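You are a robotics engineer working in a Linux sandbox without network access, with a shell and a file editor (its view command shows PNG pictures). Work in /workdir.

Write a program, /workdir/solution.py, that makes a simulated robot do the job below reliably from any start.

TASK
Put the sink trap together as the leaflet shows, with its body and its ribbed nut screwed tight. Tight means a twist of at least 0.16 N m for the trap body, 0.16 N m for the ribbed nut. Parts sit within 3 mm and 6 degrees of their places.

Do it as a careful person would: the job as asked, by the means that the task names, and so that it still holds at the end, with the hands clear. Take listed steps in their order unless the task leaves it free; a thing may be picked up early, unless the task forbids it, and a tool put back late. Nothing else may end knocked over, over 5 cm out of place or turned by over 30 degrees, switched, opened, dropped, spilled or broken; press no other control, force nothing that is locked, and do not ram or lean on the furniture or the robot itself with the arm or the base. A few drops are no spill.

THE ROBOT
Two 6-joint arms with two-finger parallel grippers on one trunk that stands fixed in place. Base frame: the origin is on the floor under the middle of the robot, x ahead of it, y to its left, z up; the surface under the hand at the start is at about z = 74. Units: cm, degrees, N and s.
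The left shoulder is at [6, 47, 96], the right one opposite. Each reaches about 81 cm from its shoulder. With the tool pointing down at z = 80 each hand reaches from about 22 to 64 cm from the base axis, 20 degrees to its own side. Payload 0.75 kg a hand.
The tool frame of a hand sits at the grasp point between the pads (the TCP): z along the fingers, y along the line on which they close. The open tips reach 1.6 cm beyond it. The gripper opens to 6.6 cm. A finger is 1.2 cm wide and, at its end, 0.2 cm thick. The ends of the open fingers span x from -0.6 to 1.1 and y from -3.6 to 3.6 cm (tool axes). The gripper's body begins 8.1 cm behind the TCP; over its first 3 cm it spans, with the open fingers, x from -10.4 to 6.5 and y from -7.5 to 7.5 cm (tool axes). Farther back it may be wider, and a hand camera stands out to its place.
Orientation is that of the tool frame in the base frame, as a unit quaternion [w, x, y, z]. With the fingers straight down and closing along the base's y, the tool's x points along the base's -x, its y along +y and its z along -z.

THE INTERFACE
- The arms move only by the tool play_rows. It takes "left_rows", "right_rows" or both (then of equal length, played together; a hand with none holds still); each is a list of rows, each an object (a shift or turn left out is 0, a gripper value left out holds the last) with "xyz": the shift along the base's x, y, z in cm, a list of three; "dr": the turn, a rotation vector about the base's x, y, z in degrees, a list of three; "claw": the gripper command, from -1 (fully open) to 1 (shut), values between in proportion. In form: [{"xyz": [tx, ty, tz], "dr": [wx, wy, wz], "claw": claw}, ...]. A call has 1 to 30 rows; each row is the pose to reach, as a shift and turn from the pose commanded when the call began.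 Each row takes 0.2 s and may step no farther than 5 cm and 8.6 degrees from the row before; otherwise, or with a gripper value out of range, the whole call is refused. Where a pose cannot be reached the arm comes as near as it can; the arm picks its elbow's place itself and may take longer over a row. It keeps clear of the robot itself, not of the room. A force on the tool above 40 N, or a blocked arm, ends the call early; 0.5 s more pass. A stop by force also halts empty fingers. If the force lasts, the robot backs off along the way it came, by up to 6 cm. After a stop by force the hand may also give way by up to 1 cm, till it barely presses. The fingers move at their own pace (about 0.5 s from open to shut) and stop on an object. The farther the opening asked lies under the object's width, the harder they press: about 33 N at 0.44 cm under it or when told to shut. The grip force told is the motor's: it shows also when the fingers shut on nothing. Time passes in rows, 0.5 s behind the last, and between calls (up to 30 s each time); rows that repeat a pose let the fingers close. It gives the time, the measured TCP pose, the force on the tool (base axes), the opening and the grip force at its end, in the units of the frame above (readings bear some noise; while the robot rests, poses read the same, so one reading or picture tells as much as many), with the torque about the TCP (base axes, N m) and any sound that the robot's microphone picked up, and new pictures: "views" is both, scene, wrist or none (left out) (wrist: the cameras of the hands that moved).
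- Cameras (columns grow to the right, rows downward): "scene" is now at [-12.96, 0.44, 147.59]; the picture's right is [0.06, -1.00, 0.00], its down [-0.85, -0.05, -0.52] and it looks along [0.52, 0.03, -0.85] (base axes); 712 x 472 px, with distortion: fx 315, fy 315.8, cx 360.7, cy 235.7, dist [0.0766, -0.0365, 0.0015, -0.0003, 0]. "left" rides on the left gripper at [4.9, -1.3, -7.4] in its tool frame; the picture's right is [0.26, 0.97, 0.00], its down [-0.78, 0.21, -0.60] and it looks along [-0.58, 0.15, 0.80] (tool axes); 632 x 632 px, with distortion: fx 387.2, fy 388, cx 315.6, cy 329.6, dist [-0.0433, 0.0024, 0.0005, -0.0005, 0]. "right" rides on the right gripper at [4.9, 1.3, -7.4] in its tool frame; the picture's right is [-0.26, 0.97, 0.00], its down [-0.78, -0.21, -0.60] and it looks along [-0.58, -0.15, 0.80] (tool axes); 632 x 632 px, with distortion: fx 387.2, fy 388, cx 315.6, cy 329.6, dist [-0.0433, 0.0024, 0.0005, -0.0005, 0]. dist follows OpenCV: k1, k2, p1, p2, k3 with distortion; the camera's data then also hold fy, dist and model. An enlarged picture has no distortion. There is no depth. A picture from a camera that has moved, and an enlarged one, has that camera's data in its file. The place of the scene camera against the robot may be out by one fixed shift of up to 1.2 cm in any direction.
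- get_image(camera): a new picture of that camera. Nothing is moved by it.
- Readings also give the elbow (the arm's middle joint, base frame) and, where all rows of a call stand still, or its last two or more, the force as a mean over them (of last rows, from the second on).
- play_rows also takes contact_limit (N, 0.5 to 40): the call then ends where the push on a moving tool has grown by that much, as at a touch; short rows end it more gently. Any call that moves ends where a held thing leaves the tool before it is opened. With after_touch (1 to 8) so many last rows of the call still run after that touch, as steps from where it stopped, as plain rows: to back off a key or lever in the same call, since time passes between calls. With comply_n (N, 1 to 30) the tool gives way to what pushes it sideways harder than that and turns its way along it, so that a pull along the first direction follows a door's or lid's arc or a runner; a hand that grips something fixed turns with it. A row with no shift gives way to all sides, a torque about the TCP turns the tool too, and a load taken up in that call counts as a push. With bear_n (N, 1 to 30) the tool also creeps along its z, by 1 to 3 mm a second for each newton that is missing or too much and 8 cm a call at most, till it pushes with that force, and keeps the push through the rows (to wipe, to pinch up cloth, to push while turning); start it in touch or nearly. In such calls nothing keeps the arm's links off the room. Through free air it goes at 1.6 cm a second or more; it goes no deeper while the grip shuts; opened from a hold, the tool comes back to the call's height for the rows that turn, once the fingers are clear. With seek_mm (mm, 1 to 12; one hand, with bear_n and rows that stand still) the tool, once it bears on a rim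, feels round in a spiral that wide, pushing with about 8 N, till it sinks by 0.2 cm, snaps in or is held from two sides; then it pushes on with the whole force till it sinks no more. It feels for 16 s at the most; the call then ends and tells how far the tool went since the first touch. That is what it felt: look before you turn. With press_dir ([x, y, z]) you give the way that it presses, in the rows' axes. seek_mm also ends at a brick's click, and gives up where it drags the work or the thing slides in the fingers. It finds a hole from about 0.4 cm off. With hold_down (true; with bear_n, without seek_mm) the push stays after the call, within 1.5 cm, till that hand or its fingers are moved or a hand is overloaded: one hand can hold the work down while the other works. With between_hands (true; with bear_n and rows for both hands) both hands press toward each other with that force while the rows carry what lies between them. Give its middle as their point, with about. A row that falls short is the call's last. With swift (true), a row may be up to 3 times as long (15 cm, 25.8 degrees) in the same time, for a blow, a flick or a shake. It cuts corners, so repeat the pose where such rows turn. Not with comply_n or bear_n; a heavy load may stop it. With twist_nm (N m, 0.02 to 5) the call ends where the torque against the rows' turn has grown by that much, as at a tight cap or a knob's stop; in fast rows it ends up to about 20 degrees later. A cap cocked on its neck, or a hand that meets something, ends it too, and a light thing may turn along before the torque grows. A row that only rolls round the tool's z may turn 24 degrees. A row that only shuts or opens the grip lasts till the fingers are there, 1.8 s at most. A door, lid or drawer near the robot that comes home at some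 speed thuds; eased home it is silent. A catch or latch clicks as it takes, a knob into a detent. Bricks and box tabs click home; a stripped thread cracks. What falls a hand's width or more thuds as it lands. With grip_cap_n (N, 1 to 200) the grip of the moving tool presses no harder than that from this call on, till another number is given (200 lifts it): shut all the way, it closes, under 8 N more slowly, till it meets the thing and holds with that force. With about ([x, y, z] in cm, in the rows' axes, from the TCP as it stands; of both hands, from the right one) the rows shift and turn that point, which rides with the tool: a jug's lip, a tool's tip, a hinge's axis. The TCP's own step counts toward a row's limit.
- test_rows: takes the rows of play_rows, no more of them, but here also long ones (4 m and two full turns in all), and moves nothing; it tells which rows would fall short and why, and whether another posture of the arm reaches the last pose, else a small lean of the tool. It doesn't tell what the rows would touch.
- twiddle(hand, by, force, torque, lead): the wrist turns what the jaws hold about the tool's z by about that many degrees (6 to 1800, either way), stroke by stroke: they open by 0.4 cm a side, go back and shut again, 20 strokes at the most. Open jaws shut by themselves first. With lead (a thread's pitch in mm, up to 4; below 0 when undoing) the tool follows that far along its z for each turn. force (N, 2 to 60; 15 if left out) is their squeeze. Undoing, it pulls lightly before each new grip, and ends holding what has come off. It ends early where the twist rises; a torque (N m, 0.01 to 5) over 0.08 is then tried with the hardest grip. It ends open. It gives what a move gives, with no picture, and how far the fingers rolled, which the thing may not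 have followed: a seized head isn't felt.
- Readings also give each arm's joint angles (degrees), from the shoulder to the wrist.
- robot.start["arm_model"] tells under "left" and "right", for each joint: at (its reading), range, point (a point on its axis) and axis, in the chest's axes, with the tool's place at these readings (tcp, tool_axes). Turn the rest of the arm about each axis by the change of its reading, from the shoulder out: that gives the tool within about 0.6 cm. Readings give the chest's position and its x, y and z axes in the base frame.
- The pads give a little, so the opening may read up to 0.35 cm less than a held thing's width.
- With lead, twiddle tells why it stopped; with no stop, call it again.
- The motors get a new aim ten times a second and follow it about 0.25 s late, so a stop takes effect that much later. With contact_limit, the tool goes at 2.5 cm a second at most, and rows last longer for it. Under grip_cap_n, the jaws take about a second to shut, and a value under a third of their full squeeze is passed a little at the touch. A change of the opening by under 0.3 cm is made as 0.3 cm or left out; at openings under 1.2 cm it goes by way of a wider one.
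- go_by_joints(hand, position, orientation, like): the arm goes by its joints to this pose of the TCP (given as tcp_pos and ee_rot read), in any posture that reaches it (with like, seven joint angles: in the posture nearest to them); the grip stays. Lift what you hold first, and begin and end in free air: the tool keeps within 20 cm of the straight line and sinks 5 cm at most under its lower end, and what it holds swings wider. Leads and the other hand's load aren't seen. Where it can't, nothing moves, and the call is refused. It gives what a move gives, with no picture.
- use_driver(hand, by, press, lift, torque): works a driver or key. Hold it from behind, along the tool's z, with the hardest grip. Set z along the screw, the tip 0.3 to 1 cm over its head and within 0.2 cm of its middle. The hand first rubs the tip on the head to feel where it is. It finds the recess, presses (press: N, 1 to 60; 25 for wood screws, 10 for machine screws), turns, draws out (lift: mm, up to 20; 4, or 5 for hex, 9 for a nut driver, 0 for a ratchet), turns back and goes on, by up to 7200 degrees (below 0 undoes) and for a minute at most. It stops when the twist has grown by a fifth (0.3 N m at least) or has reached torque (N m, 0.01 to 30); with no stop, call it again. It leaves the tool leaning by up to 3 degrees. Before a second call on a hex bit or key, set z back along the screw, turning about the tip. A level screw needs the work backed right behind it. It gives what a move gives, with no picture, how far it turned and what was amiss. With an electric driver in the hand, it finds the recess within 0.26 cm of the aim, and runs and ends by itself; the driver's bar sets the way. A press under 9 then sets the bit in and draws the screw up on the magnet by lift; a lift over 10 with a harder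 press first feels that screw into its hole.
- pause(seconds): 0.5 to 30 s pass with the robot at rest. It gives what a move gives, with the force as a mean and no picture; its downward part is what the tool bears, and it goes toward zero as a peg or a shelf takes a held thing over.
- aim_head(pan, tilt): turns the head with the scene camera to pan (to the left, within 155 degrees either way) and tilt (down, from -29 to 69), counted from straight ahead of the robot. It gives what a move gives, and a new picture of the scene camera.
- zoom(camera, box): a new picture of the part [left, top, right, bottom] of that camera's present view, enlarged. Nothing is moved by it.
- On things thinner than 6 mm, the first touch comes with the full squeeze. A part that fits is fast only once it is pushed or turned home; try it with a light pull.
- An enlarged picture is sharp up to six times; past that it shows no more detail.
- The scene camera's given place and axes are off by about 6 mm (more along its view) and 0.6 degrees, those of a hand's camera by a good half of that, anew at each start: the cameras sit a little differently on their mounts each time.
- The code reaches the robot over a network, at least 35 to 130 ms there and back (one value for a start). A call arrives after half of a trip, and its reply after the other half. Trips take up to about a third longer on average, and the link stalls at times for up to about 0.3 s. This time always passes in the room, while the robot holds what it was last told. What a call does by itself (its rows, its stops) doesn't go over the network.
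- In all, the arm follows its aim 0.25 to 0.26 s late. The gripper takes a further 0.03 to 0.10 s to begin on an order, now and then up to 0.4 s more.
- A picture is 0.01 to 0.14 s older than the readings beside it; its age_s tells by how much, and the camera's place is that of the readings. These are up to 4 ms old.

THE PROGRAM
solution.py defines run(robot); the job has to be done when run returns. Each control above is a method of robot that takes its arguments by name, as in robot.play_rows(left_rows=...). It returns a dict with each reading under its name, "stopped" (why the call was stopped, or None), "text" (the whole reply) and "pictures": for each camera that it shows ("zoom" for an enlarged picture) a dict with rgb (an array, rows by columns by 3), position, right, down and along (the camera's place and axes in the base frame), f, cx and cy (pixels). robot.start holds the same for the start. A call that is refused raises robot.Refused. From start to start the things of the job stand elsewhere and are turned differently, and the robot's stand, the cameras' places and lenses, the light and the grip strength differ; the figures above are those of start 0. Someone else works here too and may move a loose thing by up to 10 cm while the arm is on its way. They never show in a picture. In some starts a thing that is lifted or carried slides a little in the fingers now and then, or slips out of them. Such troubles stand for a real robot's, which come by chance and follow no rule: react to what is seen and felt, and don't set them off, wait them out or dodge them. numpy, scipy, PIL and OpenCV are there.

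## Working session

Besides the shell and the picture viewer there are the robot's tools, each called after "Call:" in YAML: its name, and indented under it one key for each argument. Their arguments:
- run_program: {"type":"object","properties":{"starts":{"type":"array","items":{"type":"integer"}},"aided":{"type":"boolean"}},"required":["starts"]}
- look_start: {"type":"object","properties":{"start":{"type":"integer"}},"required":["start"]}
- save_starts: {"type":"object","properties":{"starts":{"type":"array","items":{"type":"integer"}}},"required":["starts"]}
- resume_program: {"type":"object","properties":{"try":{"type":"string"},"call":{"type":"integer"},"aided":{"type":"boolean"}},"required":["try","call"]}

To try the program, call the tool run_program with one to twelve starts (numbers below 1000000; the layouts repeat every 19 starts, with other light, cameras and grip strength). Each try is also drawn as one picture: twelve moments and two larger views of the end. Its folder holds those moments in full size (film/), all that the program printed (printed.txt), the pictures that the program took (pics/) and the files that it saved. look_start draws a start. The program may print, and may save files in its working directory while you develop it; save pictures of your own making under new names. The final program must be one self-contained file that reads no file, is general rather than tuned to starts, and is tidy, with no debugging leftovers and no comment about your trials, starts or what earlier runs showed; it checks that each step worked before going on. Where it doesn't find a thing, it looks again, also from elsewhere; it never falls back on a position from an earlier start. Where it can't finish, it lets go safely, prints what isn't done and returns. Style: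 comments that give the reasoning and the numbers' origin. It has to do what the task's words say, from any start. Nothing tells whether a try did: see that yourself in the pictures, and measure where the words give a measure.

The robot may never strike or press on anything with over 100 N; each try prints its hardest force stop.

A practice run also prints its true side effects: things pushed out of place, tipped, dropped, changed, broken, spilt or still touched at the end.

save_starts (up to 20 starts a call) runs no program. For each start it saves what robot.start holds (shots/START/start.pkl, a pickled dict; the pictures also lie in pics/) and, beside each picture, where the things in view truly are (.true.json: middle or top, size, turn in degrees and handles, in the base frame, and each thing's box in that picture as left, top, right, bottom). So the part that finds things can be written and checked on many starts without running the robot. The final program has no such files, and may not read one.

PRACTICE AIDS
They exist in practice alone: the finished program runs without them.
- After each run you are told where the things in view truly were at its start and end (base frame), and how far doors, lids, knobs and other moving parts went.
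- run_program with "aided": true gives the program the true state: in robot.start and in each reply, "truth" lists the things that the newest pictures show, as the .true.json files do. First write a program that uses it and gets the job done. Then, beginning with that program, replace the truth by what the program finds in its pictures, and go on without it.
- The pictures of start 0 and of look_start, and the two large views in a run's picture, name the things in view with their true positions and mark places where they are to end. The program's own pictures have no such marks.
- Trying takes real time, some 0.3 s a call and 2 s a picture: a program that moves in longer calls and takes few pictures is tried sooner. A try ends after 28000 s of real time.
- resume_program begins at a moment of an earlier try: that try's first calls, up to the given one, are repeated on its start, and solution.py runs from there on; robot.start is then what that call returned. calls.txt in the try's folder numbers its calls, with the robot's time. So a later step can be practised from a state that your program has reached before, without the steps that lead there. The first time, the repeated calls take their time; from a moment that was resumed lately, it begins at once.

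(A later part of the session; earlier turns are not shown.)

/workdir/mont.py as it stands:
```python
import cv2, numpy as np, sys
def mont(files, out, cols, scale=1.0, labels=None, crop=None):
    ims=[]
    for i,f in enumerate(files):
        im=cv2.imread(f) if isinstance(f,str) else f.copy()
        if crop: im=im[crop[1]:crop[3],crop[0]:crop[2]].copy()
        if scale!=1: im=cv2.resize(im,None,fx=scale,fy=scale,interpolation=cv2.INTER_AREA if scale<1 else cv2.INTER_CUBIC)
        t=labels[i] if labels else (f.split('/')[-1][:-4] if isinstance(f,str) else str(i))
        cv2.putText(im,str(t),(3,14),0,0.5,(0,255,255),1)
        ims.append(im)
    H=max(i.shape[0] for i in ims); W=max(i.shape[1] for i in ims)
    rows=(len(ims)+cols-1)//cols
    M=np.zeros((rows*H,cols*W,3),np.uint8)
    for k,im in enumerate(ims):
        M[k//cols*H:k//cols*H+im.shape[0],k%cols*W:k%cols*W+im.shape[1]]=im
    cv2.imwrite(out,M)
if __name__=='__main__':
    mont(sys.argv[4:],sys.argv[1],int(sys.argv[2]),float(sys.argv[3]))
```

```bash
cd /workdir && cat src/g_plan.py src/h_hands.py
```

```text
# ------------------------------------------------------------------------------------------
# Planning: grips and routes that keep clear of everything.
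# ------------------------------------------------------------------------------------------
PINCH = np.array([0.35, 0.0, 1.15])     # the middle of the fingertips, in the tool frame
# Where each part is gripped: its width there and the height on its axis.
GRIPS = {BOWL: (5.8, 3.0), BASKET: (1.0, 6.0), SEAL: (0.34, 0.4), BODY: (3.94, 6.9), PIPE: (3.2, 5.0),
         WASHER: (0.31, 0.48), NUT: (4.92, 1.3), SOCKET: (5.44, 3.5), GRID: (6.0, 1.6), STOPPER: (1.8, 2.6)}
# The rubber rings squash and slide out of a grip across them, so they are pinched by the wall,
# at this radius, with the fingertips level with their underside.
WALLS = {SEAL: 2.73, WASHER: 1.8}


class Trouble(Exception):
    """A step didn't work out."""


def grip_pose(shape, side, slant, wall=1):
    """The tool in a part's frame, slant degrees off its axis, with the fingers closing across it."""
    axes = yaw(side) @ pitch(-slant) @ DOWN
    return pose(GRIPS[shape][1] * UP + wall * WALLS.get(shape, 0) * axes[:, 1] - axes @ PINCH, axes)


def opening(shape):
    return min(GRIPS[shape][0] + (1.0 if shape in WALLS else 1.6), WIDEST)


def hand(width):
    return fingers_at(width) + [(PALM, np.eye(4))]


def skin(members, at):
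    return np.concatenate([apply(at @ place, shape.skin) for shape, place in members])


def gap(members, at, points):
    """From some shapes at a pose to the nearest of some points (9 cm if it is farther)."""
    local, least = apply(inverse(at), points), 9.0
    for shape, place in members:
        near = local[np.square(local - apply(place, shape.centre)).sum(1) < (shape.size + 3) ** 2]
        for solid in shape.solids if len(near) else ():
            least = min(least, solid.distance(apply(inverse(place @ solid.frame), near)).min())
    return least


class Room:
    """All that an arm has to keep clear of, as things stand."""

    def __init__(self, world, arm, leave_out=()):
        self.arm, self.other = arm, arm.other
        parts = [part for part in world.parts.values() if part.found and part.holder is not arm
                 and part not in leave_out]
        links = self.other.chain(self.other.angles)[2]
        rods = np.r_[np.linspace(links[1], links[2], 12), np.linspace(links[2], links[3], 12)]
        self.points = np.concatenate(
            [skin(part.members, part.pose) for part in parts] + world.rests
            + [skin(hand(self.other.width), self.other.pose)]
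            + [rods + 4 * way for way in np.r_[np.eye(3), -np.eye(3)]])
        # The leaflet leans back by 30 degrees from 2 cm behind the board; the wall is 17 cm to the
        # right of the board; the robot's own deck and its arms' bases are at the near side.
        (_, right), (far, _) = world.board
        self.furniture = [Block([(far + 1.5 + x + 0.45 * z, y, TABLE + z) for x in (0, 50)
                                 for y in (-90, 90) for z in (0, 30)]),
                          box((-50, 150), (right - 60, right - 16), (0, 200)),
                          box((-50, 17.5), (-90, 90), (0, 83.5)),
                          box((-10, 16), (37, 57), (0, 100)), box((-10, 16), (-57, -37), (0, 100))]

    def clearance(self, tool, width, load=()):
        """The least gap round the hand and its load.  The fingertips and the load may come down
        to the board, so their height counts 1 cm more."""
        palm, rest = skin([(PALM, np.eye(4))], tool), skin(fingers_at(width) + list(load), tool)
        return min(palm[:, 2].min() - BOARD, rest[:, 2].min() - BOARD + 1,
                   gap(hand(width) + list(load), tool, self.points),
                   *[piece.distance(np.r_[palm[::3], rest[::3]]).min() for piece in self.furniture])

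    def cost(self, tool):
        """How awkward a pose is for the arm: near a limit, or with the forearm rolled, which
        brings more joints and their friction into a fine move."""
        angles = self.arm.solve(tool)
        freedom = self.arm.freedom(angles)
        return np.inf if freedom < 0 else 4 * max(0, 1 - freedom / 12) ** 2 + (angles[3] / 60) ** 2

    def best(self, choices, width, judge=None):
        """Of some (cost, tool pose, ...) the cheapest, once the arm and the clearance are counted."""
        best = (np.inf, None)
        for cost, tool, *rest in sorted([(c[0] + self.cost(c[1]), *c[1:]) for c in choices], key=lambda c: c[0]):
            if cost >= best[0]:
                break
            raised = pose(4 * UP) @ tool
            room = min(self.clearance(tool, width), self.clearance(raised, width))
            if room > 0.4 and self.cost(raised) < np.inf:
                cost += 4 * max(0, 1.3 - room) + 0.3 * max(0, 2.5 - room) + (judge(tool) if judge else 0)
                best = min(best, (cost, tool, *rest), key=lambda entry: entry[0])
        return best

    def route(self, goal, width, load):
        """A path by the joints to some angles, raised by the shoulder just where it has to be."""
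        arm, raising = self.arm, np.array([0, -1.0, 0, 0, 0, 0])
        path = np.array([arm.angles] + arm.by_joints(arm.angles, goal))

        def room(angles):
            return self.clearance(arm.tool(angles), width, load)
        places = np.array([arm.tool(angles)[:3, 3] for angles in path])
        gone = np.r_[0, np.cumsum(np.linalg.norm(np.diff(places, axis=0), axis=1)
                                  + 0.2 * np.abs(np.diff(path[:, 3:], axis=0)).max(1))]
        # 2 cm of room covers the corners that the joints cut; the two ends may have less.
        wanted = np.minimum(2.0, np.minimum(room(path[0]) + 0.4 * gone,
                                            room(path[-1]) + 0.4 * (gone[-1] - gone)) - 0.05)
        lifts = np.zeros(len(path))
        while True:
            smooth = (lifts - 1.2 * np.abs(gone[:, None] - gone)).max(1)
            tight = [i for i in range(len(path)) if room(path[i] + smooth[i] * raising) < wanted[i]]
            if not tight:
                break
            lifts[tight] = smooth[tight] + 2
            if lifts.max() > 40:
                return None
        corners = [path[0], *(path + smooth[:, None] * raising), path[-1]]
        return [step for a, b in zip(corners, corners[1:])
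                for step in np.linspace(a, b, int(abs(b[1] - a[1]) / 3) + 2)[1:]
                ] if smooth.any() else list(path[1:])


# ------------------------------------------------------------------------------------------
# Handling: looking, picking up and putting down.
# ------------------------------------------------------------------------------------------
def load_of(arm):
    return [(arm.load.shape, arm.load.local)] if arm.load else []


def corners_of(part, margin=1.0):
    points = apply(part.pose, part.shape.skin)
    low, high = points.min(0) - margin, points.max(0) + margin
    return np.array([(x, y, z) for x in (low[0], high[0]) for y in (low[1], high[1]) for z in (low[2], high[2])])


class Hands(World):
    def go(self, arm, tool, sinking=False):
        """Take the tool to a pose by a clear route."""
        end = arm.run_up(tool) if sinking else [arm.solve(tool)]
        path = Room(self, arm).route(end[0], arm.width, load_of(arm))
        if path is None and not arm.other.parked:
            self.park(arm.other)
            return self.go(arm, tool, sinking)
        if path is None:
            raise Trouble("no clear way for the arm")
        arm.parked = False
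        if not arm.follow(path + end[1:], sinking):
            raise Trouble(f"the arm was stopped: {arm.stopped}")

    def park(self, arm):
        """Out of the scene camera's sight of the board."""
        if not arm.parked:
            self.go(arm, pose([30, 36 * arm.sign, 105], DOWN))
            arm.parked = True

    def look(self, cameras, parts, points=None, least=0.5):
        """Measure some parts in an enlarged picture from each camera; returns those that were seen."""
        points = np.concatenate([corners_of(part) for part in parts]) if points is None else points
        views = [self.picture(camera, points) for camera in cameras]
        return {part for view in views for part in parts if self.measure(view, part, least)}

    def look_round(self, camera):
        """Measure the parts that a camera's whole picture shows, the nearest first."""
        view = self.picture(camera)
        parts = [part for part in self.parts.values() if part.found
                 and view.shows(view.project(apply(part.pose, part.pivot)), 25)[0]]
        parts.sort(key=lambda part: length(apply(part.pose, part.pivot) - view.place))
        return view, {part: self.measure(view, part) for part in parts}

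    def calibrate(self, arm):
        """The arm's offsets and its camera's mount are learnt from safely above the parts."""
        (near, right), (far, left) = self.board
        for number, (x, y, z, side, slant) in enumerate(((12, 20, 95, -35, 15), (14, 6, 93, -55, 30),
                                                         (16, 26, 92, 20, 5))):
            tool = pose([near + x, (left + right) / 2 + y * arm.sign, z],
                        yaw(side * arm.sign) @ pitch(-slant) @ DOWN)
            if arm.freedom(arm.solve(tool)) > 3:
                self.go(arm, tool)
                view, _ = self.look_round(arm.camera)
                if number == 0:
                    self.measure(view, arm.fingers)
        self.park(arm)

    def observe_from(self, arm, point):
        """Put an idle hand's camera where it sees a point from the side."""
        room, choices = Room(self, arm), []
        towards = bearing(point - arm.shoulder)
        # The point is to show 10 degrees under the picture's middle, below the fingers.
        sight = arm.camera.local[:3, :3] @ unit([0, 0.18, 1])
        for side, slant, distance in itertools.product((-45, -30, -15, 0, 15, 30, 45), (20, 30, 40), (25, 30)):
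            axes = yaw(towards + side) @ pitch(-slant) @ DOWN
            tool = pose(point - axes @ (sight * distance + arm.camera.local[:3, 3]), axes)
            look = bearing(axes @ sight) - bearing(arm.other.pose[:3, 2] + arm.other.pose[:3, 0] * -0.6)
            choices.append((abs(abs(wrap(look)) - 90) / 30 + abs(slant - 40) / 20 + (distance - 25) / 10, tool))
        choices = [choice for choice in choices if room.cost(choice[1]) < np.inf
                   and room.clearance(choice[1], arm.width) > 2.5]
        if choices:
            self.go(arm, min(choices, key=lambda choice: choice[0] + 0.3 * room.cost(choice[1]))[1])
        return bool(choices)

    def lower(self, arm, tool, point=PINCH, **options):
        """Come down on a pose of the tool from above, with a point of the tool on its mark."""
        return arm.glide(apply(tool, point), point, **options)

    def rise(self, arm, height):
        arm.follow(arm.straight(arm.pose, pose(height * UP) @ arm.pose))

    def pick(self, part, arm, grip):
        shape = part.shape
        arm.open_to(opening(shape))
        top = apply(part.pose, shape.skin)[:, 2].max()
        above = top + 2.0 - apply(part.pose @ grip, PINCH)[2]
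        for height in (above + 2, above - 0.7):
            self.go(arm, pose(height * UP) @ part.pose @ grip, sinking=True)
            if not self.look([arm.camera], [part]):
                raise Trouble(f"the {shape.name} isn't where it was")
        tool = part.pose @ grip
        self.lower(arm, tool, within=0.06)
        if length(apply(arm.pose, PINCH) - apply(tool, PINCH)) > 0.45:
            raise Trouble(f"the hand met something at the {shape.name}")
        self.close(part, arm)

    def close(self, part, arm):
        arm.open_to(0.0)
        # The fingers centre the part, and a ring's far side tips up by some 5 degrees.
        local = inverse(arm.pose) @ part.pose
        aside = apply(local, GRIPS[part.shape][1] * UP)[1]
        local[1, 3] += np.sign(aside) * WALLS.get(part.shape, 0) - aside
        spread = [0.15, 0.05, 0.15, 1.5, 2.5, 1.5]
        if part.shape in WALLS:
            local, spread = about(PINCH, [-5 * np.sign(aside), 0, 0]) @ local, [0.15, 0.05, 0.1, 4, 3, 3]
        part.local, part.carrier, part.holder, arm.load = local, arm, arm, part
        self.belief.forget(part, spread, PINCH)

    def release(self, arm, support=None, spread=(0.1, 0.1, 0.02, 0.1, 0.1, 1.0), at=None):
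        part = arm.load
        at = part.pose if at is None else at
        arm.open_to(opening(part.shape))
        part.local = inverse(support.pose) @ at if support else at
        part.carrier, part.holder, arm.load = support, None, None
        self.belief.forget(part, spread)
```

```bash
cd /workdir && cat rec.py pc.py; for f in p3 p4 p5 p6 p8 p9 p10; do echo "#### $f"; cat $f.py; done; cat build.py last.sh dev.py
```

```text
# ---- dev only: recorder / replayer
import pickle, os, glob, io, time as _time
np.set_printoptions(precision=2,suppress=True,linewidth=220)
RESYNC=True
def LOG(*a): print(*a,file=open('out.txt','a'))
class Rec:
    def __init__(s,robot):
        s.r=robot; s.start=robot.start; s.Refused=robot.Refused; s.log=[]; s.truth={}; s.n=0; s.t=0; s.keep('start',{},robot.start)
    def keep(s,name,kw,r):
        c=dict(r); c['pictures']={k:{a:b for a,b in p.items() if a!='rgb'} for k,p in r.get('pictures',{}).items()}
        s.log.append((name,kw,c)); s.t=r.get('time_s',s.t)
        for t in r.get('truth') or []: s.truth[t['name'].split()[-1]]=dict(t,n=s.n)
    def __getattr__(s,name):
        def call(**kw):
            s.n+=1; r=getattr(s.r,name)(**kw); s.keep(name,kw,r); return r
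        return call
    def save(s): pickle.dump(s.log,open('log.pkl','wb'))
def truepose(t):
    c=np.array(t['centre'])
    if not t['name'].endswith('body') or t['tilt']<45: return pose([c[0],c[1],t['foot_top_z'][0]])
    A=yaw(t['yaw'])@turn([90,0,0])@yaw(-11)
    return pose(c-A@[1.43,0,4],A)
def _named():
    d={k:v for k,v in globals().items() if isinstance(v,(Shape,type))}
    d['F1'],d['F-1']=FINGERS[1],FINGERS[-1]; return d
def checkpoint(W,label,extra=None):
    """state for resume_program; ends with a pause so that its time stamps the call"""
    W.arms[0].call(W.robot.pause,seconds=0.5)
    ids={id(v):k for k,v in _named().items() if not isinstance(v,type) or v.__module__==World.__module__}; ids[id(W.robot)]='robot'
    class P(pickle.Pickler):
        def persistent_id(s,o): return ids.get(id(o))
        def reducer_override(s,o):
            if id(type(o)) in ids and not isinstance(o,type):
                d=dict(o.__dict__)
                if isinstance(o,View): d['_edges']={}; d['rgb']=None
                if isinstance(o,Arm): d['reply']=None
                return object.__new__,(type(o),),d
            return NotImplemented
    r=W.robot; key='%.2f_%.2f_%.2f'%(r.t,*r.log[-1][2]['left_tcp_pos'][:2])
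    os.makedirs('/workdir/states',exist_ok=True) if False else None
    P(open(f'state_{key}.pkl','wb')).dump((W,label,extra,r.truth,r.n)); LOG('== checkpoint',label,'t',r.t,'n',r.n)
def restore(robot):
    if not robot.start.get('time_s'): return None,None,None
    key='%.2f_%.2f_%.2f'%(robot.start['time_s'],*robot.start['left_tcp_pos'][:2]); fs=sorted(glob.glob(f'/workdir/runs/*/state_{key}.pkl'))
    if not fs: fs=sorted(glob.glob('/workdir/runs/*/state_%.2f_*.pkl'%robot.start['time_s']))
    d=_named(); d['robot']=robot
    class U(pickle.Unpickler):
        def persistent_load(s,k): return d[k]
    W,label,extra,T,n=U(open(fs[-1],'rb')).load(); robot.truth={**T,**robot.truth}; robot.n=n
    for a in W.arms: a.note(robot.start)
    if RESYNC:
        for a in W.arms: a.settle()
    return W,label,extra
def draw(view,things,name):
    im=cv2.cvtColor(view.rgb,cv2.COLOR_RGB2BGR)
    for t,others in things:
        for u,v in t.outline(view,others)[1]: cv2.circle(im,(int(u*8),int(v*8)),6,(0,0,255),-1,16,3)
    cv2.imwrite(name,im)
_measure=World.measure
def _m(self,view,part,least=0.5):
    before=part.pose; ok=_measure(self,view,part,least); view.pose=view.camera.pose
    d=Thing(part.members,before).motion_to(part.pose)
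    LOG('   m',self.robot.n,view.camera.name,part.shape.name,'+' if ok else '-','%.2f/%.0f'%(part.match,part.surprise),d[:3],'rot %.1f lean %.1f'%(length(d[3:]),lean(part.pose)),part.pose[:3,3])
    view.drawn=getattr(view,'drawn',[])+[part]
    if DRAW: draw(view,[(p.thing(),self.in_the_way(view.camera,p)) for p in view.drawn],'m%03d.jpg'%self.robot.n)
    return ok
World.measure=_m; DRAW=True
_glide=Arm.glide
def _g(self,goal,point=(0,0,0),**k):
    self.trace=[]; ok=_glide(self,goal,point,**k); A=yaw(self.angles[0])
    LOG('   glide',self.robot.n,ok,*['%.0f,%.0f,%.0f(%.0f|%.0f)'%(*(100*m@A),100*b,F[2]) for m,s,b,F in self.trace],'END %.0f,%.0f,%.0f'%(*(100*(goal-apply(self.pose,point))@A),),'slack %.2f'%self.slack)
    return ok
Arm.glide=_g
def survey_truth(W):
    W.picture(W.scene); T=W.robot.truth; c=np.array(T['board']['centre'])
    W.board=np.array([c[:2]-[16,43],c[:2]+[16,43]])
    for s,p in W.parts.items():
        p.local=truepose(T[s.name]); p.found=True; W.belief.forget(p,[.1,.1,.02,.1,.1,.1] if s is not BODY else [.15]*3+[2]*3)
        if s in (SEAL,WASHER): W.rests.append(p.pose[:3,3]+[(x,y*.42*s.radius,-.1) for x in np.linspace(-1,1,9)*(s.radius+1) for y in(-1,1)])
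def plan(W,part,target,slants=(-30,-15,0,15,25,35,45),liked=28):
    best=(np.inf,); sh=part.shape
    for arm in W.arms:
        room=Room(W,arm,[part])
        for slant in slants:
          for wall in ((1,-1) if sh in WALLS else (1,)):
            c1=room.best([(abs(slant-liked)/20,part.pose@grip_pose(sh,s,slant,wall),s) for s in range(0,360,15)],opening(sh))
            if c1[0]>=best[0]: continue
            c2=Room(W,arm,[p for p in W.parts.values() if p.fitted or p is part]).best([(0,target@grip_pose(sh,s,slant,wall),s) for s in range(0,360,15)],opening(sh))
            if c1[0]+c2[0]<best[0]: best=(c1[0]+c2[0],arm,grip_pose(sh,c1[2],slant,wall),target@pose(axes=yaw(c2[2]-c1[2])),slant,c1[2],c2[2],wall)
    LOG('plan',part.shape.name,best[0],best[1].side,best[4:]); return best[1:4]
def run(robot):
    robot=Rec(robot)
    try: probe(robot)
    finally: robot.save()
def upright(at): return about(at[:3,3],swing(at[:3,2],UP))@at
def carry(W,arm,target,height):
    part=arm.load; W.go(arm,pose(height*UP)@target@inverse(part.local),sinking=True)

def tr(W,name):
    t=W.robot.truth[name]; return name,t['centre'],t['tilt'],t['yaw'],t['foot_top_z']
def snap(W,cam,pts,name=None):
    v=W.picture(cam,pts); cv2.imwrite('m%03d.jpg'%W.robot.n,v.rgb[...,::-1]); return v
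def refind(W,part):
    part.carrier=part.holder=None; part.local=truepose(W.robot.truth[part.shape.name]); W.belief.forget(part,[.1,.1,.02,.1,.1,.1])
    for a in W.arms:
        if a.load is part: a.load=None

def hooked(W,arm,support,top,tube,inner,tilt=8,over=.15):
    """tool pose + far point (tool frame) + pull direction"""
    ring=arm.load; out=heading(bearing(apply(support.pose,top*UP)-arm.shoulder)); ac=np.cross(UP,out)
    near=apply(inverse(ring.local),PINCH)*[1,1,0]; near=unit(near)
    way=ac*np.sign(ac@(ring.want[:3,:3]@near))
    axes=turn(-tilt*np.cross(UP,way))@yaw(bearing(way)-bearing(near))
    far=apply(ring.local,-inner*near)
    T=pose(axes=axes)@inverse(ring.local)
    tips=skin(fingers_at(arm.width),T); C=apply(support.pose,top*UP)
    sh=C-tube*way-apply(T,far); sh[2]=C[2]+over-tips[:,2].min()
    return pose(sh)@T,far,way
def hook(W,arm,support,top,tube,inner,pull=.08,side=0,tilt=8):
    ring=arm.load
    T,far,way=hooked(W,arm,support,top,tube,inner,tilt); W.go(arm,pose(2*UP-.3*way)@T,sinking=True)
    if arm.other.parked: W.observe_from(arm.other,apply(support.pose,top*UP))
    pts=apply(support.pose,[(x,y,top+z) for x in(-3.5,3.5) for y in(-3.5,3.5) for z in(-5,3)])
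    W.look([arm.camera,arm.other.camera],[ring,support],pts)
    T,far,way=hooked(W,arm,support,top,tube,inner,tilt); T=pose(side*np.cross(UP,way))@T
    arm.follow(arm.run_up(pose(1.3*UP-.3*way)@T),sinking=True)
    arm.glide(apply(T,far)-.3*way+.05*UP,far,within=.08)
    arm.sidestep(apply(T,far)+pull*way,far)
    W.look([arm.camera,arm.other.camera],[ring,support],pts)
    rel=apply(ring.pose,inverse(ring.local)[:3,:3]@far+inverse(ring.local)[:3,3])-apply(support.pose,top*UP)
    LOG('hooked: far edge along',rel@way+tube,'side',rel@np.cross(UP,way),'z',rel[2],'lean',lean(ring.pose),tr(W,ring.shape.name),tr(W,support.shape.name))
    W.release(arm,support); snap(W,arm.other.camera,pts); W.rise(arm,3); snap(W,arm.other.camera,pts); snap(W,arm.camera,pts)
    LOG(tr(W,ring.shape.name),tr(W,support.shape.name))

def plan_lying(W,part,target):
    best=(np.inf,); sh=part.shape; up=part.pose[2,:3]; s0=bearing(up)
    for arm in W.arms:
        room=Room(W,arm,[part]); room2=Room(W,arm,[p for p in W.parts.values() if p.fitted or p is part])
        for slant in (25,35,45,55,65,75,90):
          for sg in (1,-1):
            ch=[(abs(slant-45)/20+abs(d)/15,part.pose@grip_pose(sh,s0+d+(0 if sg<0 else 180),sg*slant),s0+d+(0 if sg<0 else 180)) for d in (0,-10,10,-20,20)]
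            c1=room.best(ch,opening(sh))
            if c1[0]>=best[0]: continue
            c2=room2.best([(0,target@grip_pose(sh,s,sg*slant),s) for s in range(0,360,15)],opening(sh))
            LOG(arm.side,sg*slant,c1[0],c2[0])
            if c1[0]+c2[0]<best[0]: best=(c1[0]+c2[0],arm,grip_pose(sh,c1[2],sg*slant),target@pose(axes=yaw(c2[2]-c1[2])),sg*slant,c1[2],c2[2])
    LOG('plan',part.shape.name,best[0],best[1].side,best[4:]); return best[1:4]
def aligned(part,support,want,z):
    """the part's pose on the support's axis at height z, keeping the planned spin"""
    A=turn(swing(want[:3,2],support.pose[:3,2]))@want[:3,:3]
    return pose(apply(support.pose,z*UP),A)
def insert(W,arm,support,top,seat,off=(0,0,0),hover=1.5,stop=None,give=.45):
    part=arm.load; T=lambda z: pose(off)@aligned(part,support,part.want,z)@inverse(part.local)
    W.go(arm,T(top+hover+.5),sinking=True)
    if arm.other.parked: W.observe_from(arm.other,apply(support.pose,top*UP))
    pts=np.r_[corners_of(part,.5),apply(support.pose,[(x,y,top-5) for x in(-3.3,3.3) for y in(-3.3,3.3)])]
    W.look([arm.camera,arm.other.camera],[part,support],pts)
    arm.follow(arm.run_up(T(top+hover)),sinking=True)
    pt=apply(part.local,[0,0,0]); arm.glide(apply(T(top+.25),pt),pt)
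    W.look([arm.camera,arm.other.camera],[part,support],pts)
    rel=inverse(support.pose)@part.pose; LOG('before',part.pose[:3,3]-apply(support.pose,top*UP),'lean',lean(rel))
    pt=apply(part.local,[0,0,0]); ok=arm.glide(apply(T(seat),pt),pt,give=give)
    W.look([arm.other.camera],[part,support],pts)
    rel=inverse(support.pose)@part.pose; LOG('after',ok,rel[:3,3],'lean',lean(rel),tr(W,part.shape.name),tr(W,support.shape.name),arm.force)
    return pts
def over(W,arm,part,roll,h=None):
    """vertical tool on the part's axis with the roll joint at this angle"""
    A=turn(swing(UP,part.pose[:3,2]))@DOWN; p=apply(part.pose,(h or GRIPS[part.shape][1])*UP)
    T=pose(p-A@[0,0,PINCH[2]],A); q=arm.solve(T); A=A@yaw(roll-q[5])
    return pose(p-A@[0,0,PINCH[2]],A)
def st(W,arm,*names):
    snap(W,arm.other.camera,W.pts); LOG('  q',arm.read,'p',arm.pose[:3,3],'F',arm.force,'T',arm.torque,arm.width,arm.stopped,'\n     ',*[tr(W,n) for n in names])
def tau(arm):
    J=arm.jacobian(arm.read,arm.read_pose[:3,3]); J[:3]*=180/np.pi/100
    return J.T@np.r_[arm.force,arm.torque]
def s2(W,arm,*names):
    W.picture(W.scene,W.pts) if 0 else None
    LOG('  q5 %.1f'%arm.read[5],'p',arm.pose[:3,3],'Fz',arm.force[2],'tz',arm.torque[2],'lag',arm.command-arm.read,arm.width,(arm.stopped or '')[:20],*[(W.robot.truth[n]['yaw'],W.robot.truth[n]['tilt'],W.robot.truth[n]['foot_top_z'][0],W.robot.truth[n]['centre'][:2] if n=='bowl' else '') for n in names])
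def press(arm,force):
    J=arm.jacobian(arm.angles,arm.pose[:3,3])
    return -force*np.degrees(J[2])/100*np.array([0,1/4.6,1/4.0,0,0,0])
def thread(W,arm,support,top,seat,names):
    part=arm.load
    T=lambda z: aligned(part,support,part.want,z)@inverse(part.local)
    W.go(arm,T(support.shape.height+2),sinking=True)
    if arm.other.parked: W.observe_from(arm.other,apply(support.pose,support.shape.height*UP))
    pts=np.r_[corners_of(part,.5),apply(support.pose,[(x,y,support.shape.height-6) for x in(-3.3,3.3) for y in(-3.3,3.3)])]
    W.look([arm.camera,arm.other.camera],[part,support],pts)
    for k in range(8):
        arm.follow(arm.run_up(T(top+1.3)),sinking=True)
        pt=part.local[:3,3]; arm.glide(apply(T(top+.25),pt),pt)
        W.look([arm.camera,arm.other.camera],[part,support],pts)
        A=yaw(arm.angles[0]); LOG('before',(part.pose[:3,3]-apply(support.pose,top*UP))@A,'lean',lean(inverse(support.pose)@part.pose))
        pt=part.local[:3,3]; ok=arm.glide(apply(T(top-.6),pt),pt,give=.3)
        W.belief.loosen(support,[.01,.01,0,.5,.5,0],support.local[:3,3])
        W.look([arm.other.camera],[part,support],pts)
        LOG('after',ok,(part.pose[:3,3]-apply(support.pose,top*UP))@A,*[tr(W,n) for n in names])
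        if ok: break
    ok=arm.glide(apply(T(seat),pt),pt,within=.1,give=.3); W.look([arm.other.camera],[part,support])
    LOG('deep',ok,(inverse(support.pose)@part.pose)[:3,3],*[tr(W,n) for n in names])
def screw(W,arm,part,width,N,strokes=6):
    bowl=W.parts[BOWL]
    for stroke in range(strokes):
        T=over(W,arm,part,-150); W.go(arm,pose(2.6*UP)@T)
        W.belief.loosen(bowl,[.15,.15,0,0,0,0])
        W.look([arm.camera,arm.other.camera],[part,W.parts[BODY]]); LOG('height',part.local[:3,3])
        T=over(W,arm,part,-150); arm.follow(arm.run_up(pose(2*UP)@T),sinking=True); W.lower(arm,T,[0,0,PINCH[2]])
        arm.open_to(0); s2(W,arm,*N)
        if abs(arm.width-width)>.2: break
        dq=press(arm,18); arm.send([arm.command+dq]*2); s2(W,arm,*N); q0=arm.read[5]
        for k in range(3):
            ok=arm.send([arm.command+[0,0,0,0,0,100]+.083*arm.sinking(arm.angles)]*2,twist_nm=.25); s2(W,arm,*N)
            if not ok: break
        snap(W,arm.other.camera,corners_of(part,3))
        if ok: arm.send([arm.command-dq]*2)
        arm.open_to(opening(part.shape)); s2(W,arm,*N)
        turned=arm.read[5]-q0; part.local=part.local@pose(-turned/360*.3*UP,yaw(-turned)); W.belief.loosen(part,[0.02,0.02,.1,.3,.3,8])
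        W.rise(arm,2.6)
        if not ok: break
#### p3
def plan(W,part,target,slants=(-30,-15,0,15,25,35,45),liked=28):
    best=(np.inf,)
    for arm in W.arms:
        room=Room(W,arm,[part])
        for slant in slants:
            c1=room.best([(abs(slant-liked)/20,part.pose@grip_pose(part.shape,s,slant),s) for s in range(0,360,15)],opening(part.shape))
            if c1[0]>=best[0]: continue
            c2=room.best([(0,target@grip_pose(part.shape,s,slant),s) for s in range(0,360,15)],opening(part.shape))
            if c1[0]+c2[0]<best[0]: best=(c1[0]+c2[0],arm,grip_pose(part.shape,c1[2],slant),target@pose(axes=yaw(c2[2]-c1[2])),slant,c1[2],c2[2])
    LOG('plan',part.shape.name,best[0],best[1].side,best[4:]); return best[1:4]
def run(robot):
    robot=Rec(robot)
    try: probe(robot)
    finally: robot.save()
def upright(at): return about(at[:3,3],swing(at[:3,2],UP))@at
def carry(W,arm,target,height):
    part=arm.load; W.go(arm,pose(height*UP)@target@inverse(part.local),sinking=True)
def probe(robot):
    W,label,_=restore(robot)
    if W is None:
        W=Hands(robot)
        for a in W.arms: a.follow(a.by_joints(a.angles,a.solve(pose([30,36*a.sign,105],DOWN)))); a.parked=True
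        survey_truth(W)
        for a in W.arms: W.calibrate(a); LOG(a.side,a.offset.value)
        checkpoint(W,'calibrated')
    P=W.parts; bowl=P[BOWL]
    target=pose([34,-1,BOARD])
    arm,grip,target=plan(W,bowl,target)
    W.pick(bowl,arm,grip); LOG('width',arm.width)
    W.rise(arm,1.5); W.look(arm.camera,[bowl]); LOG(bowl.local[:3,3],(inverse(grip))[:3,3])
    carry(W,arm,target,1.5); W.look(arm.camera,[bowl])
    arm.glide(target[:3,3]-.1*UP,bowl.local[:3,3],within=.2)
    at=upright(bowl.pose); at[2,3]=BOARD; W.release(arm,at=at); W.rise(arm,5); W.look(arm.camera,[bowl]); W.park(arm)
    checkpoint(W,'bowl')
    part=P[BASKET]; arm,grip,target=plan(W,part,bowl.pose@pose(.35*UP))
    W.pick(part,arm,grip); LOG('width',arm.width)
    W.rise(arm,1.5); W.look(arm.camera,[part]); LOG(part.local[:3,3],(inverse(grip))[:3,3])
    carry(W,arm,target,5.25+1.5); W.observe_from(arm.other,bowl.pose[:3,3]+6*UP)
    W.look(arm.camera,[part,bowl]); W.look(arm.other.camera,[part,bowl])
    arm.glide(apply(bowl.pose,.35*UP),part.local[:3,3],within=.06)
    W.look(arm.other.camera,[part,bowl])
    W.release(arm,bowl,[.1,.1,.1,1,1,1]); W.rise(arm,4); W.look(arm.other.camera,[part,bowl]); W.look(arm.camera,[part,bowl]); W.park(arm.other)
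    checkpoint(W,'basket')
    part=P[SEAL]; arm,grip,target=plan(W,part,bowl.pose@pose(4.6*UP))
    W.pick(part,arm,grip,squeeze=-.3)
    for w in (5.75,5.45,5.15):
        arm.open_to(w); LOG('width',w,arm.width,arm.reply[arm.side+'_grasp_force']); W.look(arm.camera,[part])
    W.rise(arm,1.5); W.look(arm.camera,[part])
    arm.open_to(0); LOG('width',arm.width,arm.reply[arm.side+'_grasp_force']); W.look(arm.camera,[part])
#### p4
def probe(robot):
    W,label,_=restore(robot); P=W.parts; part=P[SEAL]; bowl=P[BOWL]; bowl.fitted=P[BASKET].fitted=True
    if label=='basket':
        arm,grip,part.want=plan(W,part,bowl.pose@pose(5.7*UP),slants=(0,10,20),liked=8)
        W.pick(part,arm,grip); LOG('width',arm.width); W.rise(arm,1.5); W.look(arm.camera,[part])
        checkpoint(W,'seal held')
    arm=part.holder
    hook(W,arm,bowl,5.6,2.5,2.56)
    part.local=pose(4.2*UP); W.belief.forget(part,[.05,.05,.1,2,2,2]); W.look(arm.other.camera,[part,bowl]); part.fitted=True
    W.park(arm.other); checkpoint(W,'seal')
#### p5
def probe(robot):
    W,label,_=restore(robot); P=W.parts; part=P[BODY]; bowl=P[BOWL]
    if label=='seal':
        for a in W.arms: W.belief.loosen(a.camera,[.15]*3+[.15]*3); W.belief.loosen(a.offset,.2)
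        W.belief.loosen(bowl,[.1,.1,0,0,0,0]); W.belief.loosen(P[SEAL],[.1,.1,.1,0,0,0])
        arm=W.arms[0]; arm.open_to(6.6); W.measure(W.picture(arm.camera),arm.fingers)
        arm,grip,part.want=plan_lying(W,part,bowl.pose@pose(5.2*UP))
        W.pick(part,arm,grip); LOG('width',arm.width); W.rise(arm,1.5); W.look([arm.camera],[part])
        checkpoint(W,'body held')
    arm=part.holder
    pts=insert(W,arm,bowl,5.6,4.6)
    checkpoint(W,'body on')
    W.release(arm,bowl,[.05,.05,.1,1,1,1]); snap(W,arm.other.camera,pts); LOG(tr(W,'body'))
    arm.follow(arm.straight(arm.pose,arm.pose@pose([0,0,-4]))); W.look([arm.camera,arm.other.camera],[part,bowl],pts); LOG(tr(W,'body'),part.local[:3,3])
    checkpoint(W,'body loose')
#### p6
def press(arm,force):
    J=arm.jacobian(arm.angles,arm.pose[:3,3])
    return -force*np.degrees(J[2])/100*np.array([0,1/4.6,1/4.0,0,0,0])
def probe(robot):
    W,label,_=restore(robot); P=W.parts; part=P[BODY]; bowl=P[BOWL]; arm=W.arms[0]
    for a in W.arms: a.settle()
    W.pts=apply(bowl.pose,[(x,y,z) for x in(-4,4) for y in(-4,4) for z in(0,15)]); N=('body','bowl')
    for stroke in range(6):
        W.rise(arm,2.6)
        T=over(W,arm,part,-150); arm.follow(arm.by_joints(arm.angles,arm.solve(pose(2.6*UP)@T)))
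        W.belief.loosen(bowl,[.15,.15,0,0,0,0])
        W.look([arm.camera,arm.other.camera],[part,bowl],W.pts)
        T=over(W,arm,part,-150); arm.follow(arm.run_up(pose(2*UP)@T),sinking=True); W.lower(arm,T,[0,0,PINCH[2]])
        arm.open_to(0); s2(W,arm,*N)
        if abs(arm.width-3.9)>.2: break
        dq=press(arm,18); LOG(dq); arm.send([arm.command+dq]*2); s2(W,arm,*N); q0=arm.read[5]
        for k in range(3):
            ok=arm.send([arm.command+[0,0,0,0,0,100]+.083*arm.sinking(arm.angles)]*2,twist_nm=.25); W.picture(arm.other.camera,W.pts) if 0 else None; s2(W,arm,*N)
            if not ok: LOG(arm.reply['text'][-300:]); break
        snap(W,arm.other.camera,W.pts)
        if ok: arm.send([arm.command-dq]*2); s2(W,arm,*N)
        arm.open_to(5.5); s2(W,arm,*N)
        turned=arm.read[5]-q0; part.local=part.local@pose(-turned/360*.3*UP,yaw(-turned)); W.belief.loosen(part,[0.02,0.02,.1,.3,.3,8])
        W.belief.loosen(bowl,[.2,.2,0,0,0,0])
        if not ok: break
    W.rise(arm,3); W.look([arm.camera,arm.other.camera],[part,bowl],W.pts); LOG(part.local[:3,3]); checkpoint(W,'screwed')
#### p8
def probe(robot):
    W,label,_=restore(robot); P=W.parts; part=P[PIPE]; body=P[BODY]; bowl=P[BOWL]; body.fitted=True
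    if label=='screwed':
        W.park(W.arms[0]); W.park(W.arms[1])
        arm,grip,part.want=plan(W,part,body.pose@pose(7*UP))
        W.pick(part,arm,grip); LOG('width',arm.width); W.rise(arm,1.5); W.look([arm.camera],[part])
        checkpoint(W,'pipe held')
    arm=part.holder; top=8; support=body
    T=lambda z: aligned(part,support,part.want,z)@inverse(part.local)
    W.go(arm,T(top+2),sinking=True)
    if arm.other.parked: W.observe_from(arm.other,apply(support.pose,top*UP))
    pts=np.r_[corners_of(part,.5),apply(support.pose,[(x,y,top-6) for x in(-3.3,3.3) for y in(-3.3,3.3)])]
    W.look([arm.camera,arm.other.camera],[part,support],pts)
    for k in range(8):
        arm.follow(arm.run_up(T(top+1.3)),sinking=True)
        pt=part.local[:3,3]; arm.glide(apply(T(top+.25),pt),pt)
        W.look([arm.camera,arm.other.camera],[part,support],pts)
        A=yaw(arm.angles[0]); LOG('before',(part.pose[:3,3]-apply(support.pose,top*UP))@A,'lean',lean(inverse(support.pose)@part.pose))
        pt=part.local[:3,3]; ok=arm.glide(apply(T(top-.6),pt),pt)
        W.look([arm.other.camera],[part,support],pts)
        LOG('after',ok,(part.pose[:3,3]-apply(support.pose,top*UP))@A,tr(W,'pipe'),tr(W,'body'),tr(W,'bowl'))
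        if ok: break
        W.belief.loosen(bowl,[.05,.05,0,0,0,0])
    if ok:
        ok=arm.glide(apply(T(top-3.2),pt),pt,within=.1); W.look([arm.other.camera],[part,support],pts)
        LOG('deep',ok,(inverse(support.pose)@part.pose)[:3,3],tr(W,'pipe'),tr(W,'body'),tr(W,'bowl'))
        W.release(arm,support,[.03,.03,.3,1,1,1]); W.look([arm.other.camera],[part,support],pts); LOG(tr(W,'pipe'),part.local[:3,3])
        W.rise(arm,5); W.look([arm.camera,arm.other.camera],[part,support],pts); LOG(tr(W,'pipe'),part.local[:3,3]); part.fitted=True
        checkpoint(W,'pipe')
#### p9
def probe(robot):
    W,label,_=restore(robot); P=W.parts; part=P[WASHER]; pipe=P[PIPE]; body=P[BODY]
    if label=='pipe':
        W.park(W.arms[0]); W.park(W.arms[1])
        arm,grip,part.want=plan(W,part,pipe.pose@pose(8.6*UP),slants=(0,10,20),liked=8)
        W.pick(part,arm,grip); LOG('width',arm.width); W.rise(arm,1.5); W.look([arm.camera],[part])
        checkpoint(W,'washer held')
    arm=part.holder
    hook(W,arm,pipe,8.5,1.6,1.64)
    part.local=pose(2.2*UP); W.belief.forget(part,[.05,.05,.1,2,2,2]); W.look([arm.other.camera],[part,pipe]); part.fitted=True
    checkpoint(W,'washer')
#### p10
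def probe(robot):
    W,label,_=restore(robot); P=W.parts; part=P[NUT]; pipe=P[PIPE]; body=P[BODY]
    if label=='washer':
        W.park(W.arms[0]); W.park(W.arms[1])
        arm,grip,part.want=plan(W,part,pipe.pose@pose(8.6*UP))
        W.pick(part,arm,grip); LOG('width',arm.width); W.rise(arm,1.5); W.look([arm.camera],[part])
        checkpoint(W,'nut held')
    arm=part.holder
    thread(W,arm,pipe,8.5-1.92,0.5,('nut','pipe','washer','bowl'))
    W.release(arm,body,[.03,.03,.3,1,1,1]); W.look([arm.other.camera],[part,body]); LOG(tr(W,'nut'),part.local[:3,3])
    W.rise(arm,2); checkpoint(W,'nut on')
    screw(W,arm,part,4.85,('nut','bowl'))
    W.rise(arm,5); W.look([arm.camera,arm.other.camera],[part,body,pipe]); LOG(tr(W,'nut'),part.local[:3,3],tr(W,'pipe'),tr(W,'washer')); part.fitted=True
    checkpoint(W,'nut')
import sys,glob
# python3 build.py [devfile]  -> solution.py
src=''.join(open(f).read() for f in sorted(glob.glob('/workdir/src/*.py')))
for f in sys.argv[1:]: src+='\n\n'+open(f).read()
open('/workdir/solution.py','w').write(src)
compile(src,'solution.py','exec'); print(len(src.split('\n')),'lines')
#!/bin/bash
# last.sh [cols scale] : log of the newest run + montage of its m*.jpg
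d=$(ls -d /workdir/runs/* | tail -1); cd $d; echo $d; cut -c1-${W:-190} out.txt | tail -${N:-70}
python3 /workdir/mont.py /workdir/v/m1.png ${1:-5} ${2:-0.5} $(ls m*.jpg | tail -${3:-20})
import pickle,glob,json,sys,time
for f in ['a_geom','b_shapes','c_vision']: exec(open(f'/workdir/src/{f}.py').read())
np.set_printoptions(precision=2,suppress=True,linewidth=200)
from mont import mont
def draw(view,things,others=(),im=None,rot=False):
    im=view.rgb[:,:,::-1].copy() if im is None else im
    for t in things:
        _,px,n,w=t.outline(view,list(things)+list(others))
        if not len(px): continue
        m=nearest_edges(view,px,n,0.02*view.scale(t.middle)+0.7)[1]
        for p,k in zip(px,m): cv2.circle(im,(int(p[0]*16),int(p[1]*16)),20,(0,255,0) if k>.4 else (0,0,255),-1,cv2.LINE_AA,4)
    return im
def loadpic(f):
    d=json.load(open(f[:-4]+'.json')); d['rgb']=cv2.imread(f)[:,:,::-1].copy(); return d
```

```bash
cd /workdir && ls runs/010_start19/pics runs/ start0/pics v | head -120; cat runs/035_start19/out.txt | tail -30 | cut -c1-250
```

```text
runs/:
002_start0
003_start0
004_start0
005_start17
006_start13
007_start0
007_start1
007_start26
007_start30
008_start0
009_start6
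010_start19
010_start20
011_start21
012_start21
013_start38
013_start57
014_start21
015_start19
016_start19
017_start19
018_start19
019_start19
020_start19
021_start19
022_start19
023_start19
024_start19
025_start19
026_start19
027_start19
028_start19
029_start19
029_start20
029_start21
030_start19
031_start19
032_start19
033_start19
034_start19
035_start19

runs/010_start19/pics:
000_left.json
000_left.png
000_right.json
000_right.png
000_scene.json
000_scene.png
001_scene.json
001_scene.png
005_scene.json
005_scene.png
006_zoom.json
006_zoom.png
007_zoom.json
007_zoom.png
008_zoom.json
008_zoom.png
009_zoom.json
009_zoom.png
013_left.json
013_left.png
017_left.json
017_left.png
021_left.json
021_left.png
025_left.json
025_left.png
029_left.json
029_left.png
035_left.json
035_left.png
041_right.json
041_right.png
045_right.json
045_right.png
049_right.json
049_right.png
053_right.json
053_right.png
057_right.json
057_right.png
062_right.json
062_right.png

start0/pics:
000_left.json
000_left.png
000_right.json
000_right.png
000_scene.json
000_scene.png

v:
m1.png
m2.png
   m 443 right nut + 0.53/3 [-0.09 -0.21  0.  ] rot 1.6 lean 1.3 [33.55 -1.31 86.39]
   m 443 right body - 0.47/0 [0. 0. 0.] rot 0.0 lean 0.4 [33.54 -1.28 79.44]
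   m 443 left nut + 0.56/2 [-0.01 -0.01  0.  ] rot 1.4 lean 1.2 [33.54 -1.32 86.39]
   m 443 left body - 0.68/131 [0. 0. 0.] rot 0.0 lean 0.4 [33.53 -1.29 79.44]
height [-0.01  0.03  6.95]
   glide 448 True -5,-5,-193(-5|3) 2,11,-113(6|4) -1,5,-75(-7|4) 7,0,-36(-31|2) END 8,2,17 slack 0.06
  q5 -152.0 p [33.53 -1.39 88.67] Fz 1.29 tz -0.02 lag [ 0.12 -0.56 -0.14 -0.03 -0.21  0.28] 4.86  (157.0, 0, 86.4, '') (-76.0, 0, 74.8, [33.6, -1.2])
  q5 -152.0 p [33.53 -1.39 88.58] Fz 24.2 tz 0.08 lag [0.09 1.57 0.92 0.05 0.13 0.27] 4.86  (157.0, 0, 86.3, '') (-76.0, 0, 74.8, [33.6, -1.2])
  q5 -51.9 p [33.5  -1.39 88.42] Fz 19.1 tz 0.05 lag [-0.    1.62  0.7   0.23  0.37  0.2 ] 4.84  (56.0, 0, 86.3, '') (-77.0, 0, 74.8, [33.6, -1.2])
  q5 47.6 p [33.26 -1.41 88.33] Fz 17.2 tz 0.12 lag [-0.1   1.66  0.6  -0.07  0.07  0.69] 4.82  (-43.0, 0, 86.2, '') (-88.0, 0, 74.8, [33.3, -1.3])
  q5 147.1 p [33.4  -1.35 88.26] Fz 18.2 tz 0.27 lag [-0.05  1.58  0.77  0.03  0.22  1.18] 4.82  (-143.0, 0, 86.2, '') (174.0, 0, 74.8, [33.4, -1.1])
  q5 148.3 p [33.39 -1.3  88.28] Fz 2.82 tz 0.04 lag [-0.05 -0.78 -0.03 -0.06 -0.28  0.05] 6.53  (-144.0, 0, 86.2, '') (173.0, 0, 74.8, [33.4, -1.1])
   m 462 right nut + 0.52/4 [-0.27  0.01  0.  ] rot 0.8 lean 1.1 [33.27 -1.31 86.15]
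   m 462 right body - 0.48/0 [0. 0. 0.] rot 0.0 lean 0.4 [33.26 -1.28 79.44]
   m 462 left nut + 0.59/3 [0.05 0.   0.09] rot 0.1 lean 1.1 [33.32 -1.31 86.23]
   m 462 left body - 0.45/0 [0. 0. 0.] rot 0.0 lean 0.4 [33.31 -1.27 79.44]
height [-0.02  0.03  6.8 ]
   glide 467 True -6,0,-196(-0|4) -3,-2,-118(1|4) -8,-1,-72(-32|2) 19,1,-11(-29|1) END 23,0,20 slack 0.06
  q5 -151.7 p [33.22 -1.51 88.49] Fz 2.8 tz -0.02 lag [ 0.02 -0.26 -0.64 -0.05 -0.09 -0.07] 4.84  (-144.0, 1, 86.2, '') (173.0, 1, 74.8, [33.4, -1.2])
  q5 -151.7 p [33.17 -1.45 88.4 ] Fz 23.8 tz 0.04 lag [-0.08  1.82  0.5  -0.    0.24 -0.16] 4.84  (-144.0, 0, 86.2, '') (173.0, 0, 74.8, [33.4, -1.1])
  q5 -148.4 p [33.25 -1.51 88.41] Fz -2.2 tz -0.04 lag [ 0.01 -1.58 -0.32  0.04 -0.06  0.11] 4.82 stopped in row 3 (ri (-146.0, 0, 86.2, '') (171.0, 0, 74.8, [33.5, -1.2])
  q5 -148.4 p [33.26 -1.49 88.44] Fz -2.36 tz -0.04 lag [ 0.01 -1.57 -0.28  0.04 -0.06  0.11] 6.53  (-146.0, 0, 86.2, '') (171.0, 0, 74.8, [33.5, -1.2])
   m 477 right nut + 0.52/10 [ 0.01 -0.02 -0.05] rot 3.6 lean 1.0 [33.34 -1.33 86.19]
   m 477 right body - 0.41/0 [0. 0. 0.] rot 0.0 lean 0.4 [33.31 -1.27 79.44]
   m 477 right pipe + 0.81/2 [-0.    0.02  0.  ] rot 0.2 lean 0.5 [33.35 -1.32 85.23]
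   m 477 left nut + 0.57/3 [ 0.03 -0.    0.08] rot 0.7 lean 1.0 [33.36 -1.33 86.28]
   m 477 left body - 0.43/0 [0. 0. 0.] rot 0.0 lean 0.4 [33.34 -1.27 79.44]
   m 477 left pipe + 0.80/4 [0.01 0.01 0.  ] rot 0.2 lean 0.6 [33.36 -1.3  85.23]
('nut', [33.5, -1.2, 87.3], 0, -146.0, [86.2, 88.4]) [0.03 0.05 6.84] ('pipe', [33.5, -1.2, 89.4], 0, -98.0, [85.2, 93.7]) ('washer', [33.5, -1.2, 87.7], 0, -61.0, [87.4, 88.0])
== checkpoint nut t 850.6 n 478
```

View /workdir/start0/pics/000_scene.png

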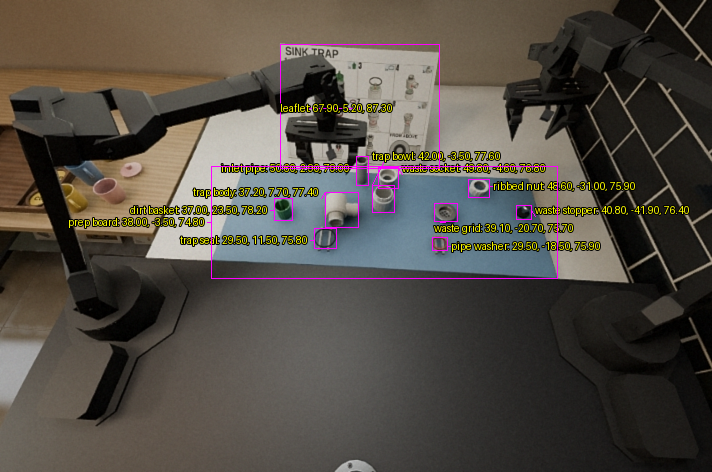

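```bash
cd /workdir && ls runs/002_start0/pics runs/003_start0/pics | head -80; python3 mont.py v/m1.png 4 0.5 $(ls runs/002_start0/pics/*zoom.png | head -12)
```

```text
runs/002_start0/pics:
000_left.json
000_left.png
000_right.json
000_right.png
000_scene.json
000_scene.png
001_scene.json
001_scene.png
002_scene.json
002_scene.png
003_zoom.json
003_zoom.png

runs/003_start0/pics:
000_left.json
000_left.png
000_right.json
000_right.png
000_scene.json
000_scene.png
001_left.json
001_left.png
002_left.json
002_left.png
003_left.json
003_left.png
004_left.json
004_left.png
007_scene.json
007_scene.png
008_zoom.json
008_zoom.png
009_zoom.json
009_zoom.png
010_zoom.json
010_zoom.png
011_zoom.json
011_zoom.png
012_zoom.json
012_zoom.png
013_zoom.json
013_zoom.png
016_left.json
016_left.png
017_zoom.json
017_zoom.png
021_left.json
021_left.png
022_zoom.json
022_zoom.png
025_left.json
025_left.png
026_zoom.json
026_zoom.png
030_left.json
030_left.png
031_zoom.json
031_zoom.png
034_left.json
034_left.png
036_zoom.json
036_zoom.png
039_left.json
039_left.png
040_zoom.json
040_zoom.png
044_left.json
044_left.png
045_zoom.json
045_zoom.png
048_left.json
048_left.png
049_zoom.json
049_zoom.png
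053_left.json
053_left.png
054_zoom.json
054_zoom.png
057_left.json
```

View /workdir/v/m1.png

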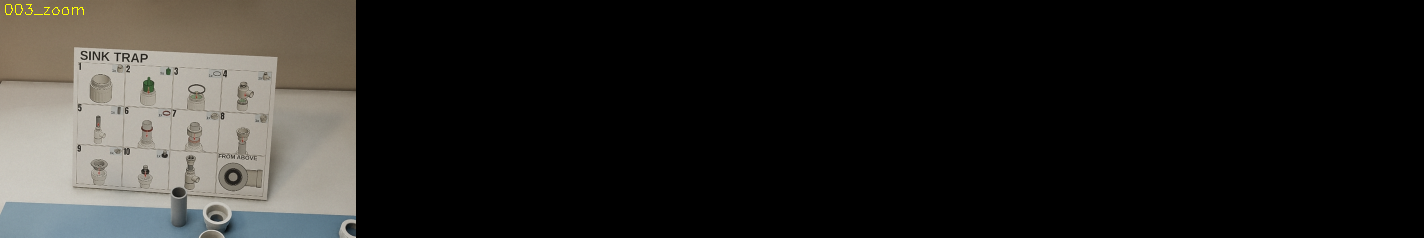

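```bash
cd /workdir && python3 mont.py v/m1.png 3 0.8 runs/003_start0/pics/00[89]_zoom.png runs/003_start0/pics/01[0-3]_zoom.png
```

```text
(no output)
```

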